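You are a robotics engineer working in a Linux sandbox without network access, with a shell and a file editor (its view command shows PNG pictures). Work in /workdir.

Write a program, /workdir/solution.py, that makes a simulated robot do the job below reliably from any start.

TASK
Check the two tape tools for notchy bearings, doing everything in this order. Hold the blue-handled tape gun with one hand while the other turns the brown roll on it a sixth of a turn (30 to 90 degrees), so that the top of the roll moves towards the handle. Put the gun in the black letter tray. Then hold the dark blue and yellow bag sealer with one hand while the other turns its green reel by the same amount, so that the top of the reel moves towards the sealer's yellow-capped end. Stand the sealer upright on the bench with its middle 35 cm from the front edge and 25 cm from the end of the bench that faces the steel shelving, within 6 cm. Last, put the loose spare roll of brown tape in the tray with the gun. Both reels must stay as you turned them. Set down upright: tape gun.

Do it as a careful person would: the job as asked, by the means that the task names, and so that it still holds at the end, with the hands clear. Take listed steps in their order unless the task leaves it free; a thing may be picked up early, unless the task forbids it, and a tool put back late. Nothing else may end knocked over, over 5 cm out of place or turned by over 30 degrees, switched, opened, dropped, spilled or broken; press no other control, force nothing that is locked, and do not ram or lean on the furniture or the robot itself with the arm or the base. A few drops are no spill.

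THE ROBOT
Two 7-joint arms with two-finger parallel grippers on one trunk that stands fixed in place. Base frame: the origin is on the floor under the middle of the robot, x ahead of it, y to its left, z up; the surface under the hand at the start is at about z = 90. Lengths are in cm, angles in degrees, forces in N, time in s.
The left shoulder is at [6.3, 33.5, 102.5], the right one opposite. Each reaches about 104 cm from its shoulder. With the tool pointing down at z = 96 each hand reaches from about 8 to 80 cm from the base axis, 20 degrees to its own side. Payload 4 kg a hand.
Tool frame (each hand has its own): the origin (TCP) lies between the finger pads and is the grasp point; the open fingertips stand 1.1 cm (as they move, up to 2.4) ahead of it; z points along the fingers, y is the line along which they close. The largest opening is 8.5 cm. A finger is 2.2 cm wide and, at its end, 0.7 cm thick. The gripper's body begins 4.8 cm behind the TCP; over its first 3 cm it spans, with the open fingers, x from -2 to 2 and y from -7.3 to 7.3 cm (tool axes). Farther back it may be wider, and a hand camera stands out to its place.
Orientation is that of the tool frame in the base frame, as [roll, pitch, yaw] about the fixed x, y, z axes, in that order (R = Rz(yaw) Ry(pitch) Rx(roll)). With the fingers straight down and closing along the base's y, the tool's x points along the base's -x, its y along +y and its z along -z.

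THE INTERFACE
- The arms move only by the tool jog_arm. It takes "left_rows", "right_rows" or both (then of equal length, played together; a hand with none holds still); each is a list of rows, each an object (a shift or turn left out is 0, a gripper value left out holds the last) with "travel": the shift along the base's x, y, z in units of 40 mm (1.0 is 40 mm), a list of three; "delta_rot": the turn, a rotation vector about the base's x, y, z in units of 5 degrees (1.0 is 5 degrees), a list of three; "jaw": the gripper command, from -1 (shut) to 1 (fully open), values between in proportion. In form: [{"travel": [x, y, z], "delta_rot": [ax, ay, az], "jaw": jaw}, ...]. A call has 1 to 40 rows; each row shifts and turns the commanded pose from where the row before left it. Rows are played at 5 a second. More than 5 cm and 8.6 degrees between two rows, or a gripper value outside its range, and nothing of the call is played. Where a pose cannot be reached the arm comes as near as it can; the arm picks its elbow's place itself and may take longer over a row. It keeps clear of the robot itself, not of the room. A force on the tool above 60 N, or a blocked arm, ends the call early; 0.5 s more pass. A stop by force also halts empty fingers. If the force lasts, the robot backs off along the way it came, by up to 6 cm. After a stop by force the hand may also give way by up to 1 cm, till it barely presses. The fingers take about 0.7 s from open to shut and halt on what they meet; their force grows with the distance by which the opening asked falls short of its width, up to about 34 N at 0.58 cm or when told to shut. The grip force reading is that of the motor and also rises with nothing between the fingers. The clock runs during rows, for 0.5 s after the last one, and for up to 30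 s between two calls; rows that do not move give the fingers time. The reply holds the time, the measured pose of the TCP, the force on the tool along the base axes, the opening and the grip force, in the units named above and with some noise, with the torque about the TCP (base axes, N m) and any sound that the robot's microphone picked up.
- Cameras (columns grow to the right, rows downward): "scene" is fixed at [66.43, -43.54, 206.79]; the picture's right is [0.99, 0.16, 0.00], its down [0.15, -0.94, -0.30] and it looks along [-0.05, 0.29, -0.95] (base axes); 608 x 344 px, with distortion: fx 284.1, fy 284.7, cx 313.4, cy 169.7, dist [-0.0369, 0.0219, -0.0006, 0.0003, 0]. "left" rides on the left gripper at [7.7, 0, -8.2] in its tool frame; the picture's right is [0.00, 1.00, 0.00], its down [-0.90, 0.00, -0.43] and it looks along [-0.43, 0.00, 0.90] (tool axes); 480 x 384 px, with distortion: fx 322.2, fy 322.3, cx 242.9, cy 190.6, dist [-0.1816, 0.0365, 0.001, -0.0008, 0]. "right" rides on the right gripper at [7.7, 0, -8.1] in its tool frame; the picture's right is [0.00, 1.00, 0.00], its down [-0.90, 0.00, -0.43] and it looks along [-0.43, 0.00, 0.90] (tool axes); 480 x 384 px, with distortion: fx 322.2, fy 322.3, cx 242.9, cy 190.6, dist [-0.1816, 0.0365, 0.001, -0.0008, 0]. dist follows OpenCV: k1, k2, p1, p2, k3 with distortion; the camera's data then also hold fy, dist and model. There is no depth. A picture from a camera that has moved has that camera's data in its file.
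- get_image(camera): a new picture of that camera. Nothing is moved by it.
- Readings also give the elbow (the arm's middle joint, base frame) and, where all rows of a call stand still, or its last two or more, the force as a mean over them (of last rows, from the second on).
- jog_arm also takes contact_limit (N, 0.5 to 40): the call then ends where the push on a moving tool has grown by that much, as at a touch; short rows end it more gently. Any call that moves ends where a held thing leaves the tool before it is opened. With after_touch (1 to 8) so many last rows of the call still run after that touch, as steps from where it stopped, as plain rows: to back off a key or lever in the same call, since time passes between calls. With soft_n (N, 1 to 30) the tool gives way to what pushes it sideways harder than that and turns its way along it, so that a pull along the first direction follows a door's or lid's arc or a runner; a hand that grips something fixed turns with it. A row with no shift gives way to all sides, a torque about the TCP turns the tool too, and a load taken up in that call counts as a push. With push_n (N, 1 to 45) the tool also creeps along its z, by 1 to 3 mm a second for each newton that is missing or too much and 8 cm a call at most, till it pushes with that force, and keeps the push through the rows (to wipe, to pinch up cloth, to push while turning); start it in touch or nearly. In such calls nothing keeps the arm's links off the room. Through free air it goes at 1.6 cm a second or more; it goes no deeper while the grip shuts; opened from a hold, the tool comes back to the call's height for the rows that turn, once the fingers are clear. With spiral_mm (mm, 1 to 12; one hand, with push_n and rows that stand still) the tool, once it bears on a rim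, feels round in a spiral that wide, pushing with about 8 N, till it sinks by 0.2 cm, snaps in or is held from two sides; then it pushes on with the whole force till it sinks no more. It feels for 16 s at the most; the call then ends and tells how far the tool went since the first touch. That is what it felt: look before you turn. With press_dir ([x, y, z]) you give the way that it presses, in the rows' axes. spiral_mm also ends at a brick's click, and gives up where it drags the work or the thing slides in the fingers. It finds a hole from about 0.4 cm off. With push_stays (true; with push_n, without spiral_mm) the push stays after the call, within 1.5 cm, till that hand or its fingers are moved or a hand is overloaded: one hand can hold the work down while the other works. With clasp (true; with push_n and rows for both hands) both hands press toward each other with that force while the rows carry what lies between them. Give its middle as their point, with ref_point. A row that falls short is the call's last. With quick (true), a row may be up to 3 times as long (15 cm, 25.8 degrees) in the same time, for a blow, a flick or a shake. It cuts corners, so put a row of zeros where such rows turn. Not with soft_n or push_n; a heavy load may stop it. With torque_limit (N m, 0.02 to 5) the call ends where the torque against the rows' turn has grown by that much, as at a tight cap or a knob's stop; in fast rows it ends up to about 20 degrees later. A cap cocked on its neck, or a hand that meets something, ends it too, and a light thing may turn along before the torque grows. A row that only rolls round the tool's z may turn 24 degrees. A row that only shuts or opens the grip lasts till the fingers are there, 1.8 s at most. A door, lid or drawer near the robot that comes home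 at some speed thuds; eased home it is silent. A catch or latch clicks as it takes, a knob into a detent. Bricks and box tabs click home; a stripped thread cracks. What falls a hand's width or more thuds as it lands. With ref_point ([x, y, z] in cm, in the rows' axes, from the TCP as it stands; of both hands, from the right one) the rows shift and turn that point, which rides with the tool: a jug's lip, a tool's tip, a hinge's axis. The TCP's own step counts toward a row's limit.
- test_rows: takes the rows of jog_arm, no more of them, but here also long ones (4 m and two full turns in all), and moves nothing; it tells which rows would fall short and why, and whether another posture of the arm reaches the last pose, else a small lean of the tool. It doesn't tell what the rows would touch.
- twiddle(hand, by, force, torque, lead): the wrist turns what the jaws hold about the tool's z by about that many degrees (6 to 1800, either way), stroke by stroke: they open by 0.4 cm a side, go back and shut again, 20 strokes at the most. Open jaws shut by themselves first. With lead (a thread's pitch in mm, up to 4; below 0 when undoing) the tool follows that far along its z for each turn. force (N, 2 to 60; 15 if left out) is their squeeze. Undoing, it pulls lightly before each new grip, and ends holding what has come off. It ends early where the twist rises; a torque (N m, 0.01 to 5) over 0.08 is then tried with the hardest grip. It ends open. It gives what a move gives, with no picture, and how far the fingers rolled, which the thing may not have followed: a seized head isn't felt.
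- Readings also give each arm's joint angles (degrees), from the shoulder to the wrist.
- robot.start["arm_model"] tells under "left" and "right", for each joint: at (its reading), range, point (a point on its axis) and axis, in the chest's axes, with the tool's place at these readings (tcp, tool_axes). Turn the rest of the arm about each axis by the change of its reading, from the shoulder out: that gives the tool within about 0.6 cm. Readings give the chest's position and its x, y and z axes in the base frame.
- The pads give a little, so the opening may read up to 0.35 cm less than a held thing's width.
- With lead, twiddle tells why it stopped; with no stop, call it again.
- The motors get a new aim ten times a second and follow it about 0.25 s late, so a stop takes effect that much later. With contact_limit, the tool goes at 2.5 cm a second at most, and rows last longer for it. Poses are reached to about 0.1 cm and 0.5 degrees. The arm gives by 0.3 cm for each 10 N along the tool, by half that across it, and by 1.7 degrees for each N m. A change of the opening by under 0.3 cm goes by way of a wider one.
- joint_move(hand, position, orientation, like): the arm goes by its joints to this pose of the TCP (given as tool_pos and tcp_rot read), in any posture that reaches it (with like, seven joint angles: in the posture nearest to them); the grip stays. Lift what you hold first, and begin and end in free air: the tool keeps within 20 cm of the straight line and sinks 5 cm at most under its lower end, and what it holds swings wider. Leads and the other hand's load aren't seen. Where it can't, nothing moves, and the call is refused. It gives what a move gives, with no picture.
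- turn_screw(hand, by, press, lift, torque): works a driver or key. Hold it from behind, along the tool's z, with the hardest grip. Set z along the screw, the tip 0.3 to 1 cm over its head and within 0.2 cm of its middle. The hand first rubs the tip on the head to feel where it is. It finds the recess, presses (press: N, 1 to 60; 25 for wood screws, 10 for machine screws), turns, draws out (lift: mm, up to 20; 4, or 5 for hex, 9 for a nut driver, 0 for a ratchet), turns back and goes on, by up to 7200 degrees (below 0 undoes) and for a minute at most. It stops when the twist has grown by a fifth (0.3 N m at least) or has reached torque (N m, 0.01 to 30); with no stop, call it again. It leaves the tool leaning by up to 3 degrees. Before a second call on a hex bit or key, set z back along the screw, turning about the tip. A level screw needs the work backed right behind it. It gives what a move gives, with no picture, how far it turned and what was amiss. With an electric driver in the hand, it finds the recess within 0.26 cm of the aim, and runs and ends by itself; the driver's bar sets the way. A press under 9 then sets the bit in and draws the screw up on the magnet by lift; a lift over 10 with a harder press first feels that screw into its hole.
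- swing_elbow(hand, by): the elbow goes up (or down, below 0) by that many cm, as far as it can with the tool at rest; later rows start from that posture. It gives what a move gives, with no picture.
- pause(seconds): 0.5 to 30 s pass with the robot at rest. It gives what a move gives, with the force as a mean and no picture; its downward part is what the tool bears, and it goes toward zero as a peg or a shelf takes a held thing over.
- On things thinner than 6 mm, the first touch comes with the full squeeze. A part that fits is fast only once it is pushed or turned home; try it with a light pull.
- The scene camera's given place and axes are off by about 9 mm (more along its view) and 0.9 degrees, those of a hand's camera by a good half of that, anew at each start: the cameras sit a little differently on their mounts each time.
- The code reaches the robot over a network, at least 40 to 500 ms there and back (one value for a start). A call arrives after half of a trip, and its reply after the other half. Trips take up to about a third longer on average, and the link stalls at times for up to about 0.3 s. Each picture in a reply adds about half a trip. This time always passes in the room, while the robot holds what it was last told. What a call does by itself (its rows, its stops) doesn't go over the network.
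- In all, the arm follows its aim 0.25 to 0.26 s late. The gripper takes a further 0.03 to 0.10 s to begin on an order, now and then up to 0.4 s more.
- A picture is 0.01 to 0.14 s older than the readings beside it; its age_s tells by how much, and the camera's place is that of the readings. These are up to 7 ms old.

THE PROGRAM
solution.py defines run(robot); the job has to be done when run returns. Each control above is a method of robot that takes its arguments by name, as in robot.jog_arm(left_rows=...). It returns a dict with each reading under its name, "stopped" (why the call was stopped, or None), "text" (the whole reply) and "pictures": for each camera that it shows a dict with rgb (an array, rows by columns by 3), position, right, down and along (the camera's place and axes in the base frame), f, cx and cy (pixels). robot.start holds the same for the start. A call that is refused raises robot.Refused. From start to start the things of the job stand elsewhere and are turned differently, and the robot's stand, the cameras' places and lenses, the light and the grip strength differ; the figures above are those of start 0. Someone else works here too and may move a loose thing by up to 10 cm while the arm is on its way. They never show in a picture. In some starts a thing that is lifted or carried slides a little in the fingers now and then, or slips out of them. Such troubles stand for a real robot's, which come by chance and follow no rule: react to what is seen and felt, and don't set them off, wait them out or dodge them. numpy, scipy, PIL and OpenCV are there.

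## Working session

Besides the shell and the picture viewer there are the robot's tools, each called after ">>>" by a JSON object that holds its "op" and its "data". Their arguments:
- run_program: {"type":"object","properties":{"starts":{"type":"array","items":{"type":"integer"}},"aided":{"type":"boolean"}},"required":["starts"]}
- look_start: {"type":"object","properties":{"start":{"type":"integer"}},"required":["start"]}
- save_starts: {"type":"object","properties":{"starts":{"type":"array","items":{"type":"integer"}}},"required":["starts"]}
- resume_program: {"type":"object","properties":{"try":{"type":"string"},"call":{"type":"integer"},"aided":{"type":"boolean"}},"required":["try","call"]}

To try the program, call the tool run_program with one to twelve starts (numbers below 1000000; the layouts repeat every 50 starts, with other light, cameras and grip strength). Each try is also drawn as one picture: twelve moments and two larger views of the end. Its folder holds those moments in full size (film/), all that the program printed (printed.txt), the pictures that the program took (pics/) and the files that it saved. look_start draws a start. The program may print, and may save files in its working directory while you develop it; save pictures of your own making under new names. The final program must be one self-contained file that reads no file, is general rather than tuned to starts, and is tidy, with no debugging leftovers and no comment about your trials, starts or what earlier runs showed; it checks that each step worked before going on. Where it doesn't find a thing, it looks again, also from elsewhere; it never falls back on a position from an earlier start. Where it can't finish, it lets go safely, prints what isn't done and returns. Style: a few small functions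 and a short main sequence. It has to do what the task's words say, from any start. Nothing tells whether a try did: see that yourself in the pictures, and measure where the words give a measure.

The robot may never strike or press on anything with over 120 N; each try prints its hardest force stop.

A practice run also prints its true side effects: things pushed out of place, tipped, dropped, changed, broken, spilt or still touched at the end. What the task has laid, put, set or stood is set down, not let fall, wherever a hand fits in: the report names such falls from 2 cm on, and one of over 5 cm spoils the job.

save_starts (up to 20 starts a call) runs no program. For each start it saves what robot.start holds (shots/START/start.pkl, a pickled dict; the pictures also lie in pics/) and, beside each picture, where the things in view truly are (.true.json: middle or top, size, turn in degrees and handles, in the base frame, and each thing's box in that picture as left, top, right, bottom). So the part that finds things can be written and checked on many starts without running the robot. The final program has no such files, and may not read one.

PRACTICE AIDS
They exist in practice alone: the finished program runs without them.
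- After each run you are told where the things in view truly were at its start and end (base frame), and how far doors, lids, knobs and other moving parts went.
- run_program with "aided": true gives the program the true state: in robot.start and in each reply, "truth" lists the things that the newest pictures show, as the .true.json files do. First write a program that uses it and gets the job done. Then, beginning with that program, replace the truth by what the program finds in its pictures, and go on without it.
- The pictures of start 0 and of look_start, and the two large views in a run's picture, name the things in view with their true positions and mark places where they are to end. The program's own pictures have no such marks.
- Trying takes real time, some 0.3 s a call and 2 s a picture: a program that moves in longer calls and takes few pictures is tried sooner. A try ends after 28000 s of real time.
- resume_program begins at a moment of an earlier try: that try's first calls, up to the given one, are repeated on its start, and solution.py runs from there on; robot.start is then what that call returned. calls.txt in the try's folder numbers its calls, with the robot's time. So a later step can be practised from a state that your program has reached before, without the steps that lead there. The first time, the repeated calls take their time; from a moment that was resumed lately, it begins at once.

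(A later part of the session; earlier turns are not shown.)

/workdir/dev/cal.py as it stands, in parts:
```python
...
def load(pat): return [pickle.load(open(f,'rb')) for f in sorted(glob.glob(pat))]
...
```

```bash
cd /workdir && cat src/e_act.py
```

```text
# ---------------------------------------------------------------- the arms

class Arms:
    """The robot's controls in terms of poses, with its latest readings."""

    def __init__(self, robot):
        self.robot = robot
        self.reading = robot.start

    def call(self, control, **arguments):
        try:
            reply = getattr(self.robot, control)(**arguments)
        except self.robot.Refused as refusal:
            raise Trouble(f"{control} was refused: {refusal}") from None
        if "left_tool_pos" in reply:
            self.reading = reply
        return reply

    def pose(self, hand):
        pose = shift(*self.reading[f"{hand}_tool_pos"])
        pose[:3, :3] = Rotation.from_euler("xyz", self.reading[f"{hand}_tcp_rot"], degrees=True).as_matrix()
        return pose

    def is_at(self, hand, pose, within=1.0):
        at = self.pose(hand)
        return length(at[:3, 3] - pose[:3, 3]) < within and length(rotation_between(at, pose)) < 4 * within

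    def width(self, hand):
        return self.reading[f"{hand}_gripper_width"]

    def shut_on_nothing(self, hand):
        return self.width(hand) < 0.3

    def force(self, hand):
        """The force on the hand, as a mean over a short rest."""
        return np.array(self.call("pause", seconds=0.5)[f"{hand}_force"])

    def fingers(self, hand, width):
        if width == 0 or abs(width - self.width(hand)) > 0.3:
            self.call("jog_arm", **{f"{hand}_rows": [{"jaw": float(np.clip(width / 4.26 - 1, -1, 1))}]})

    def jog(self, hand, poses, speed, start=None, **options):
        """Move along straight legs at this speed in cm/s; return why the robot stopped, if it did."""
        rows, at = [], self.pose(hand) if start is None else leaned(hand, start)
        for pose in leaned(hand, np.array(poses)):
            travel, turn = pose[:3, 3] - at[:3, 3], rotation_between(at, pose)
            count = int(np.ceil(max(length(travel) / (speed / 5), length(turn) / min(8, speed * 0.7)) - 1e-6))
            rows += [{"travel": (travel / count / 4).tolist(), "delta_rot": (turn / count / 5).tolist()}
                     for _ in range(count)]
            at = pose
        for first in range(0, len(rows), 40):
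            stopped = self.call("jog_arm", **{f"{hand}_rows": rows[first:first + 40]}, **options)["stopped"]
            if stopped:
                return stopped
        return None

    def follow(self, hand, poses, speed=15, within=1.0, **options):
        """Jog through these poses and make sure of having arrived."""
        stopped = self.jog(hand, poses, speed, **options)
        if stopped or not self.is_at(hand, leaned(hand, poses[-1]), within):
            raise Trouble(f"the {hand} hand did not arrive: {stopped or 'out of reach'}")

    def swing(self, hand, goal):
        angles = Rotation.from_matrix(goal[:3, :3]).as_euler("xyz", degrees=True)
        self.call("joint_move", hand=hand, position=goal[:3, 3].tolist(), orientation=angles.tolist(),
                  like=posture(hand, goal)[0].tolist())

    def travel(self, hand, goal):
        """Take an empty hand that is clear of the things to another such pose, by a way high over them."""
        if self.is_at(hand, goal, 0.5):
            return
        if self.pose(hand)[2, 3] < TRAVEL_Z - 1:
            self.jog(hand, [eased(hand, raised(hand, self.pose(hand), TRAVEL_Z))], 20)
        over = eased(hand, raised(hand, goal, TRAVEL_Z))
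        try:
            self.swing(hand, over)
        except Trouble:
            self.swing(hand, overview(hand))
            self.swing(hand, over)
        if not self.is_at(hand, goal, 0.5):
            self.follow(hand, [goal], 20)

    def park(self, hand):
        self.travel(hand, standing(33, 47 * SIDE[hand], -90, TRAVEL_Z + 4) @ spin("x", 15) @ DOWN)


class Cell:
    """The robot, the bench and the things, as far as the cameras have shown them."""

    def __init__(self, robot):
        self.arms = Arms(robot)
        self.things = letter_tray(), bag_sealer(), tape_gun(), spare_roll()
        self.tray, self.sealer, self.gun, self.roll = self.things
        self.corner = None
        self.mounts = {camera: np.eye(4) for camera in HANDS}

    def besides(self, thing):
        return [item for item in self.things if item is not thing]

    def picture(self, camera):
        return self.arms.call("get_image", camera=camera)["pictures"][camera]

    def view(self, camera):
        view = View(self.picture(camera), self.mounts[camera])
        for hand in HANDS:
            view.hide_arm(hand, self.arms.pose(hand), self.arms.width(hand))
        return view

    def calibrate(self):
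        """Find how the hand cameras sit, from their open fingers before changing backgrounds."""
        for hand in HANDS:
            self.arms.fingers(hand, 8.6)
            views = []
            for vantage in VANTAGES[4], VANTAGES[3], VANTAGES[0]:
                self.arms.travel(hand, overview(hand, vantage))
                views.append(View(self.picture(hand)))
            self.mounts[hand] = mount_error(views, self.arms.pose(hand))

    def place(self, views, thing, pose):
        """Note where a thing stands, on the bench or on the tray's floor."""
        floor = BENCH_Z
        if thing is not self.tray and (abs(np.linalg.solve(self.tray.pose, pose)[:2, 3]) < TRAY_FLOOR[:2]).all():
            floor += TRAY_FLOOR[2]
        thing.pose = refine(views, thing, standing(*pose[:2, 3], yaw_of(pose), floor), [0.5])

    def recognise(self, views):
        """Find the bench's corner and the things in these views; return the name of what is missing."""
        self.corner = bench_corner(views) if self.corner is None else self.corner
        if self.corner is None:
            return "bench's corner"
        for found, thing in enumerate(self.things):
            rest = without(self.things[:found], views)
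            pose = search(rest, thing, self.corner)
            if pose is None:
                return thing.name
            self.place(rest, thing, pose)
        self.tray.pose = refine(without(self.besides(self.tray), views), self.tray, self.tray.pose, [2.5, 0.5])
        return None

    def views_from(self, vantage):
        """Both hands' views from a vantage. The hand that is farther across gets out of the way first."""
        for hand in sorted(HANDS, key=lambda hand: SIDE[hand] * self.arms.pose(hand)[1, 3]):
            with suppress(Trouble):
                self.arms.travel(hand, overview(hand, vantage))
            self.arms.fingers(hand, 8.6)
        return [self.view(hand) for hand in HANDS]

    def survey(self):
        """Look over the whole bench, from more and more places until everything is found."""
        views = self.views_from(VANTAGES[0])
        for vantage in VANTAGES[1:]:
            views += self.views_from(vantage)
            missing = self.recognise(views)
            if not missing:
                return
        raise GiveUp(f"the {missing} is not to be seen standing on the bench")

    def look_at(self, thing, plan):
        """Find a thing closely, with the camera of the hand that takes it."""
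        middle = thing.pose[:3, 3] + 0.6 * UP * thing.blocks[0][5]
        self.arms.travel(plan.hand, viewing(plan.hand, thing.pose @ plan.grip.pose, middle))
        self.arms.fingers(plan.hand, 8.6)
        views = without(self.besides(thing), [self.view(plan.hand)])
        pose = search(views, thing, self.corner, needed=-0.25)
        if pose is None or length(pose[:3, 3] - thing.pose[:3, 3]) > 3:
            raise Trouble(f"the {thing.name} is not where it was")
        self.place(views, thing, pose)

    def confirm(self, thing, hand):
        """Make sure that a thing still stands before the hand that is coming for it."""
        views = without(self.besides(thing), [self.view(hand)])
        pose = refine(views, thing, thing.pose, [1.5, 0.5])
        if agreement(views, thing, pose, 0.15) < 0 or length(apply(pose - thing.pose, outline(thing))).max() > 1.5:
            raise Trouble(f"the {thing.name} has been moved")

    def sag(self, thing, plan):
        """How far below its place in the fingers a held thing is seen."""
        views = without([self.tray], [self.view(plan.hand)])
        pose = self.arms.pose(plan.hand) @ np.linalg.inv(plan.grip.pose)
        sags = np.arange(-1.5, 5, 0.2)
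        return sags[np.argmax([score(views, thing, moved(pose, -sag * UP)) for sag in sags])]


# ---------------------------------------------------------------- handling

def holds(arms, plan):
    return -0.45 < arms.width(plan.hand) - plan.grip.width < 0.65


def grasp(cell, thing, plan):
    """Bring the open fingers round the thing, with a last look on the way, and shut them."""
    arms, hand, grip = cell.arms, plan.hand, plan.grip
    off, above = way_out(hand, thing.pose @ grip.pose)
    arms.follow(hand, [above])
    arms.fingers(hand, grip.opening)
    cell.confirm(thing, hand)
    arms.follow(hand, [off], 2.5, contact_limit=5)
    cell.confirm(thing, hand)
    arms.follow(hand, [thing.pose @ grip.pose], 2.5, contact_limit=7)
    arms.fingers(hand, 0)
    if not holds(arms, plan):
        raise Trouble(f"the fingers closed on {arms.width(hand):.1f} cm, not on the {thing.name}")


def release(arms, plan):
    """Open the fingers, unless they are shut on nothing, and draw the hand clear."""
    if not arms.shut_on_nothing(plan.hand):
        arms.fingers(plan.hand, max(plan.grip.opening, arms.width(plan.hand) + 1.5))
    off, above = way_out(plan.hand, arms.pose(plan.hand))
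    arms.jog(plan.hand, [off], 8)
    arms.jog(plan.hand, [above], 15)


def set_down(arms, thing, plan, pose, sag):
    """Lower the held thing; tell whether it was felt to stand at about this pose's height."""
    tool = pose @ plan.grip.pose
    touched = arms.jog(plan.hand, [moved(tool, -1.5 * UP)], 2, contact_limit=thing.weight + 2)
    return touched and not arms.shut_on_nothing(plan.hand) and arms.pose(plan.hand)[2, 3] < tool[2, 3] + sag + 3


def retreat(arms, thing, plan, path, sag):
    """Set a held thing down at the last low place of its way, or else where it came from."""
    tools = moved(path @ plan.grip.pose, sag * UP)
    astray = length(apply(tools - arms.pose(plan.hand), 10 * np.eye(3))[..., :2]).sum(-1)
    here = np.flatnonzero(astray < astray.min() + 0.01)[-1]
    for stop in np.flatnonzero(path[:here + 1, 2, 3] == path[0, 2, 3])[[-1, 0]]:
        if arms.shut_on_nothing(plan.hand):
            return
        arms.jog(plan.hand, tools[stop:max(here, stop + 1)][::-1], 8)
        if set_down(arms, thing, plan, standing(*path[stop, :2, 3], yaw_of(path[stop])), sag):
            return
        here = stop


def carry(cell, thing, plan):
    """Lift the held thing, take it to its goal leg by leg, watching it in the fingers, and set it down."""
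    arms, hand, grip = cell.arms, plan.hand, plan.grip
    path, _ = carry_path(hand, thing, grip, thing.pose, plan.goal, cell.besides(thing))
    if path is None:
        raise Trouble(f"there is no free way for the {thing.name}")
    seated, sag = cell.sag(thing, plan), 0.0
    try:
        arms.follow(hand, path[:1] @ grip.pose, 5)
        for leg in np.array_split(path, len(path) // 8 + 1):
            if grip.lifts:
                sag = max(cell.sag(thing, plan) - seated, 0)
                light = -arms.force(hand)[2] < thing.weight / 2 - 1
                if light or (sag > 1.2 and leg[0, 2, 3] == path[0, 2, 3]):
                    raise Trouble(f"the {thing.name} has slid down in the fingers")
            arms.follow(hand, moved(leg @ grip.pose, sag * UP), 12, within=2)
        if not set_down(arms, thing, plan, plan.goal, sag):
            raise Trouble(f"the {thing.name} did not come to stand where it should")
    except Trouble:
        retreat(arms, thing, plan, path, sag)
        if arms.shut_on_nothing(hand):
            raise Dropped(f"the {thing.name} has slipped out of the fingers") from None
        raise


def bear_on(arms, hand, reel, tool, normal, idle):
    """Adjust the fingertip's push on the rim to well above what the reel's drag needs; return the drag."""
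    for _ in range(9):
        force = arms.force(hand) - idle
        push = force @ normal
        drag = length(force - push * normal)
        wanted = np.clip(2.2 * drag, reel.push, 20)
        if abs(push - wanted) < max(1.5, wanted / 5):
            return drag
        arms.jog(hand, [moved(tool, normal * np.clip(0.07 * (push - wanted), -0.4, 0.4))], 1, start=tool)
    raise Trouble("the fingertip does not bear steadily on the reel")


def turn_reel(cell, thing, plan):
    """Roll the reel with the free hand's shut fingertips, counting the turn as it goes."""
    arms, hand, reel = cell.arms, other(plan.hand), thing.reel
    degrees = WANTED_TURN - reel.turned
    tools, normals = reel_stroke(reel, plan.finger, degrees)
    tools, normals = thing.pose @ tools, normals @ thing.pose[:3, :3].T
    before, near, _, after = finger_way(hand, tools, normals)
    arms.travel(hand, before)
    arms.fingers(hand, 0)
    normal, drags = normals[0], []
    try:
        arms.follow(hand, [near], 2.5, contact_limit=5)
        idle = arms.force(hand)
        if not arms.jog(hand, [moved(tools[0], -1.5 * normal)], 1, contact_limit=3):
            raise Trouble(f"the fingertips did not meet the reel of the {thing.name}")
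        bear_on(arms, hand, reel, tools[0], normal, idle)
        for last, tool, normal in zip(tools, tools[1:], normals[1:]):
            arms.jog(hand, [tool], 1, start=last)
            reel.turned += degrees / (len(tools) - 1)
            drags.append(bear_on(arms, hand, reel, tool, normal, idle))
        print(f"The reel of the {thing.name} turned with a drag of {min(drags):.1f} to {max(drags):.1f} N at its rim.")
    finally:
        arms.jog(hand, [moved(arms.pose(hand), 2.5 * normal)], 3)
        arms.jog(hand, [after], 15)
        arms.fingers(hand, 8.5)
        arms.park(hand)


# ---------------------------------------------------------------- the job

def choose(cell, thing, plan_for):
    """The plan for a step, or a carry to a better spot if the step is too awkward from here."""
    plan = plan_for(thing.pose)
    if plan is None or plan.cost > plan.easy:
        relay = plan_relay(thing, cell.corner, cell.besides(thing), plan_for)
        if relay and (plan is None or plan_for(relay.goal).cost < plan.cost - 3):
            return relay
    if plan is None:
        raise Trouble(f"no hand can do this with the {thing.name} where it stands")
    return plan


def attempt(cell, thing, plan):
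    """Look closely, take hold, turn or carry, and let go."""
    cell.arms.park(other(plan.hand))
    try:
        cell.look_at(thing, plan)
        grasp(cell, thing, plan)
        (turn_reel if isinstance(plan, Turn) else carry)(cell, thing, plan)
    except Trouble:
        thing.distrust(plan.grip)
        raise
    finally:
        release(cell.arms, plan)


def perform(cell, thing, planner, done):
    """Work on a thing, with a fresh survey after each attempt, until the step is seen to be done.
    A thing that has merely fallen into its place is taken again and set down properly."""
    dropped = False
    for _ in range(12):
        if done() and not dropped:
            return
        try:
            attempt(cell, thing, choose(cell, thing, planner()))
            dropped = False
        except Trouble as trouble:
            print(f"Looking again, since {trouble}.")
            dropped = isinstance(trouble, Dropped)
        cell.survey()
    if not done():
        raise GiveUp(f"the {thing.name} could not be handled")


def check_reel(cell, thing):
    def planner():
        return lambda pose: plan_turn(thing, pose, cell.besides(thing))

    perform(cell, thing, planner, lambda: thing.reel.turned > WANTED_TURN - 10)


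def in_tray(thing, tray):
    points = apply(np.linalg.inv(tray.pose) @ thing.pose, outline(thing))
    return (abs(points[:, :2]) < TRAY_FLOOR[:2] + 2).all()


def put_in_tray(cell, thing, follower=None):
    def planner():
        rest = [t for t in cell.besides(thing) if t not in (cell.tray, follower)]
        spots, costs = tray_spots(thing, cell.tray, rest, range(0, 360, 10 if follower else 30))
        if follower:
            costs += cost_to_follow(thing, spots, follower, cell.tray).clip(0, 25)
        return lambda pose: plan_carry(thing, pose, spots, costs, cell.besides(thing))

    perform(cell, thing, planner, lambda: in_tray(thing, cell.tray))


def stand_on_bench(cell, thing, from_front, from_end):
    def planner():
        spots, costs = bench_spots(thing, cell.corner, cell.besides(thing), [from_front], [from_end], range(0, 360, 15))
        return lambda pose: plan_carry(thing, pose, spots, costs, cell.besides(thing))

    goal = cell.corner @ shift(from_front, from_end)
    perform(cell, thing, planner, lambda: length(thing.pose[:2, 3] - goal[:2, 3]) < 3)


def run(robot):
    cell = Cell(robot)
    steps = {"turn the tape gun's roll": lambda: check_reel(cell, cell.gun),
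             "put the tape gun in the tray": lambda: put_in_tray(cell, cell.gun, cell.roll),
             "turn the bag sealer's reel": lambda: check_reel(cell, cell.sealer),
             "stand the bag sealer in its place": lambda: stand_on_bench(cell, cell.sealer, 35, 25),
             "put the spare roll in the tray": lambda: put_in_tray(cell, cell.roll)}
    to_do = list(steps)
    try:
        cell.calibrate()
        cell.survey()
        for name, step in steps.items():
            step()
            to_do.remove(name)
        for name, step in steps.items():  # puts back whatever has been moved since
            to_do = [name]
            step()
        print("The job is done.")
    except (GiveUp, Trouble) as reason:
        print(f"Stopping, since {reason}. Not done: {'; '.join(to_do)}.")
```

```bash
cd /workdir && grep -n -i "block\|stopped" runs/020_start98/calls.txt | head; echo; sed -n 175,230p runs/020_start98/calls.txt | cut -c1-260; ls runs/020_start98/pics | tr '\n' ' ' | cut -c1-3000; cat dev/pv.py
```

```text
175 322.0 s pause
176 322.9 s jog_arm
177 324.2 s pause
178 325.5 s jog_arm
179 326.7 s pause
180 328.1 s jog_arm
181 329.4 s pause
182 330.7 s jog_arm
183 332.0 s pause
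184 332.9 s jog_arm
185 334.1 s pause
186 335.5 s jog_arm
187 336.8 s pause
188 338.1 s jog_arm
189 339.4 s pause
190 340.4 s jog_arm
191 341.7 s pause
192 343.0 s jog_arm
193 344.3 s pause
194 346.0 s jog_arm
195 347.2 s jog_arm
196 349.0 s jog_arm
197 350.3 s jog_arm
198 353.9 s joint_move
199 355.3 s jog_arm
200 356.6 s jog_arm
201 357.8 s jog_arm
202 359.3 s jog_arm
203 364.3 s joint_move
204 365.7 s jog_arm
205 369.8 s joint_move
206 370.0 s get_image
207 370.4 s get_image
208 373.0 s joint_move
209 375.5 s joint_move
210 375.8 s get_image
211 376.1 s get_image
212 382.8 s joint_move
213 390.0 s joint_move
214 391.1 s jog_arm
215 391.4 s get_image
216 393.0 s jog_arm
217 394.4 s jog_arm
218 394.7 s get_image
219 397.2 s jog_arm
220 397.4 s get_image
221 400.1 s jog_arm
222 401.6 s jog_arm
223 401.9 s get_image
224 403.5 s jog_arm
225 403.7 s get_image
226 405.1 s pause
227 407.7 s jog_arm
228 408.0 s get_image
229 409.3 s pause
230 411.4 s jog_arm
000_left.json 000_left.png 000_right.json 000_right.png 000_scene.json 000_scene.png 003_left.json 003_left.png 005_left.json 005_left.png 008_left.json 008_left.png 011_right.json 011_right.png 013_right.json 013_right.png 016_right.json 016_right.png 017_left.json 017_left.png 018_right.json 018_right.png 022_left.json 022_left.png 023_right.json 023_right.png 029_right.json 029_right.png 031_right.json 031_right.png 034_right.json 034_right.png 092_left.json 092_left.png 093_right.json 093_right.png 097_left.json 097_left.png 098_right.json 098_right.png 104_right.json 104_right.png 106_right.json 106_right.png 108_right.json 108_right.png 112_right.json 112_right.png 114_right.json 114_right.png 117_right.json 117_right.png 121_right.json 121_right.png 124_right.json 124_right.png 136_left.json 136_left.png 137_right.json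 137_right.png 140_left.json 140_left.png 141_right.json 141_right.png 146_left.json 146_left.png 149_left.json 149_left.png 151_left.json 151_left.png 155_left.json 155_left.png 157_left.json 157_left.png 160_left.json 160_left.png 163_left.json 163_left.png 176_left.json 176_left.png 177_right.json 177_right.png 180_left.json 180_left.png 181_right.json 181_right.png 186_left.json 186_left.png 189_left.json 189_left.png 191_left.json 191_left.png 241_left.json 241_left.png 242_right.json 242_right.png 246_left.json 246_left.png 247_right.json 247_right.png 251_left.json 251_left.png 254_left.json 254_left.png 257_left.json 257_left.png 260_left.json 260_left.png 262_left.json 262_left.png 265_left.json 265_left.png 268_left.json 268_left.png 271_left.json 271_left.png 275_left.json 275_left.png 278_left.json 278_left.png 281_left.json 281_left.png 294_left.json 294_left.png 295_right.json 295_right.png 298_left.json 298_left.png 299_right.json 299_right.png 303_left.json 303_left.png 307_left.json 307_left.png 309_left.json 309_left.png 312_left.json 312_left.png 314_left.json 314_left.png 317_left.json 317_left.png 320_left.json 320_left.png 323_left.json 323_left.png 327_left.json 327_left.png 338_left.json 338_left.png 339_right.json 339_right.png 343_left.json 343_left.png 344_right.json 344_right.png 
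# replay views from a run's pics/ folder (no pickles)
exec(open('/workdir/dev/vt.py').read().split("if __name__")[0])
import json,os
from PIL import Image
def pic(f):
    p=json.load(open(f[:-4]+'.json')); p['rgb']=np.array(Image.open(f).convert('RGB')); return p
def toolof(p):
    c=shift(*p['position']); c[:3,:3]=Rotation.from_matrix(np.column_stack([p[a] for a in('right','down','along')])).as_matrix(); return c@np.linalg.inv(CAMERA)
def mounts(d):
    M={'scene':np.eye(4)}
    for h in HANDS:
        fs=[f for f in sorted(glob.glob(d+f'/pics/*_{h}.png')) if not os.path.basename(f).startswith('000')][:3]
        ps=[pic(f) for f in fs]; M[h]=mount_error([View(p) for p in ps],toolof(ps[-1]))
    return M
def surveyviews(d,n,M):
    "n: number of the left picture"
    ps={c:pic(d+f'/pics/{n+i:03d}_{c}.png') for i,c in enumerate((*HANDS,'scene'))}; out=[]
    for c,p in ps.items():
        w=View(p,M[c]); w.p=p
        for h in HANDS: w.hide_arm(h,toolof(ps[h]),8.5)
        out.append(w)
    return out
```

```bash
cd /workdir && sed -n 80,150p runs/020_start106/calls.txt | cut -c1-260; ls runs/020_start106/pics | grep png | tr '\n' ' '
```

```text
80 121.6 s get_image
81 121.8 s get_image
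82 124.2 s joint_move
83 126.5 s joint_move
84 126.6 s get_image
85 126.8 s get_image
86 133.8 s joint_move
87 136.1 s joint_move
88 136.9 s jog_arm
89 136.9 s get_image
90 138.6 s jog_arm
91 139.6 s jog_arm
92 139.7 s get_image
93 144.3 s jog_arm
94 144.4 s get_image
95 146.9 s jog_arm
96 149.3 s jog_arm
97 149.4 s get_image
98 150.3 s jog_arm
99 151.9 s jog_arm
100 153.6 s jog_arm
101 155.1 s jog_arm
102 156.7 s jog_arm
103 158.3 s jog_arm
104 159.7 s jog_arm
105 161.1 s jog_arm
106 163.1 s jog_arm
107 164.2 s jog_arm
108 165.7 s jog_arm
109 167.0 s jog_arm
110 173.6 s joint_move
111 174.6 s jog_arm
112 178.5 s joint_move
113 178.6 s get_image
114 178.7 s get_image
115 181.2 s joint_move
116 183.5 s joint_move
117 183.6 s get_image
118 183.8 s get_image
119 189.7 s joint_move
120 194.5 s joint_move
121 195.5 s jog_arm
122 195.6 s get_image
123 196.9 s jog_arm
124 197.1 s get_image
125 202.8 s jog_arm
126 202.9 s get_image
127 205.4 s jog_arm
128 207.1 s jog_arm
129 207.2 s get_image
130 208.7 s jog_arm
131 208.8 s get_image
132 210.0 s pause
133 211.7 s jog_arm
134 211.8 s get_image
135 213.0 s pause
136 215.2 s jog_arm
137 215.2 s get_image
138 216.4 s pause
139 218.0 s jog_arm
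140 218.1 s get_image
141 219.2 s pause
142 220.6 s jog_arm
143 220.7 s get_image
144 221.9 s pause
145 223.9 s jog_arm
146 226.1 s jog_arm
147 227.1 s jog_arm
148 229.3 s jog_arm
149 230.5 s jog_arm
150 232.4 s jog_arm
000_left.png 000_right.png 000_scene.png 003_left.png 005_left.png 007_left.png 012_right.png 014_right.png 016_right.png 017_left.png 018_right.png 022_left.png 023_right.png 028_right.png 032_right.png 034_right.png 099_left.png 100_right.png 104_left.png 105_right.png 110_right.png 113_right.png 116_right.png 119_right.png 138_left.png 139_right.png 143_left.png 144_right.png 149_left.png 151_left.png 153_left.png 157_left.png 159_left.png 162_left.png 165_left.png 169_left.png 172_left.png 186_left.png 187_right.png 190_left.png 191_right.png 195_left.png 198_left.png 200_left.png 252_left.png 253_right.png 257_left.png 258_right.png 262_right.png 265_right.png 267_right.png 271_right.png 273_right.png 276_right.png 279_right.png 282_right.png 286_right.png 289_right.png 292_right.png 295_right.png 307_left.png 308_right.png 311_left.png 312_right.png 317_right.png 320_right.png 322_right.png 325_right.png 327_right.png 330_right.png 334_right.png 337_right.png 349_left.png 350_right.png 353_left.png 354_right.png 
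```

```bash
cd /workdir && cat > /tmp/mont.py <<'E'
import sys,json
from PIL import Image,ImageDraw
d=sys.argv[1]; out=sys.argv[2]; names=sys.argv[3:]
W,H=400,320; cols=4; rows=(len(names)+cols-1)//cols
im=Image.new('RGB',(W*cols,H*rows))
for i,n in enumerate(names):
    p=Image.open(f'{d}/pics/{n}.png').convert('RGB').resize((W,H)); j=json.load(open(f'{d}/pics/{n}.json'))
    ImageDraw.Draw(p).text((4,4),n+' '+str([round(x,1) for x in j['position']]),fill=(255,0,0))
    im.paste(p,((i%cols)*W,(i//cols)*H))
im.save(out)
E
python3 /tmp/mont.py runs/020_start98 /tmp/m98.png 241_left 242_right 251_left 257_left 260_left 262_left 265_left 268_left 271_left 275_left 278_left 281_left 294_left 295_right 298_left 299_right
python3 /tmp/mont.py runs/020_start106 /tmp/m106.png 099_left 100_right 110_right 113_right 116_right 119_right 138_left 139_right 143_left 144_right 149_left 157_left
sed -n 230,302p runs/020_start98/calls.txt | tr '\n' ';'
```

```text
230 411.4 s jog_arm;231 411.6 s get_image;232 413.0 s pause;233 415.3 s jog_arm;234 415.6 s get_image;235 416.9 s pause;236 419.0 s jog_arm;237 419.2 s get_image;238 420.6 s pause;239 423.3 s jog_arm;240 423.6 s get_image;241 424.9 s pause;242 426.9 s jog_arm;243 427.1 s get_image;244 428.5 s pause;245 431.3 s jog_arm;246 432.9 s jog_arm;247 434.4 s jog_arm;248 435.7 s jog_arm;249 437.1 s jog_arm;250 438.6 s jog_arm;251 440.7 s jog_arm;252 443.7 s joint_move;253 445.8 s jog_arm;254 449.9 s joint_move;255 450.2 s get_image;256 450.6 s get_image;257 453.2 s joint_move;258 455.7 s joint_move;259 455.9 s get_image;260 456.3 s get_image;261 462.4 s joint_move;262 464.7 s joint_move;263 465.9 s jog_arm;264 466.1 s get_image;265 467.6 s jog_arm;266 469.0 s jog_arm;267 469.2 s get_image;268 474.9 s jog_arm;269 475.2 s get_image;270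 477.9 s jog_arm;271 479.3 s jog_arm;272 479.6 s get_image;273 481.1 s jog_arm;274 481.4 s get_image;275 482.8 s pause;276 484.3 s jog_arm;277 484.6 s get_image;278 486.0 s pause;279 487.6 s jog_arm;280 487.8 s get_image;281 489.2 s pause;282 491.5 s jog_arm;283 491.7 s get_image;284 493.1 s pause;285 494.8 s jog_arm;286 495.0 s get_image;287 496.4 s pause;288 497.9 s jog_arm;289 503.5 s jog_arm;290 504.9 s jog_arm;291 506.2 s jog_arm;292 507.8 s jog_arm;293 509.1 s jog_arm;294 512.1 s joint_move;295 513.9 s jog_arm;296 518.0 s joint_move;297 518.2 s get_image;298 518.6 s get_image;299 521.4 s joint_move;300 523.9 s joint_move;301 524.1 s get_image;302 524.5 s get_image;
```

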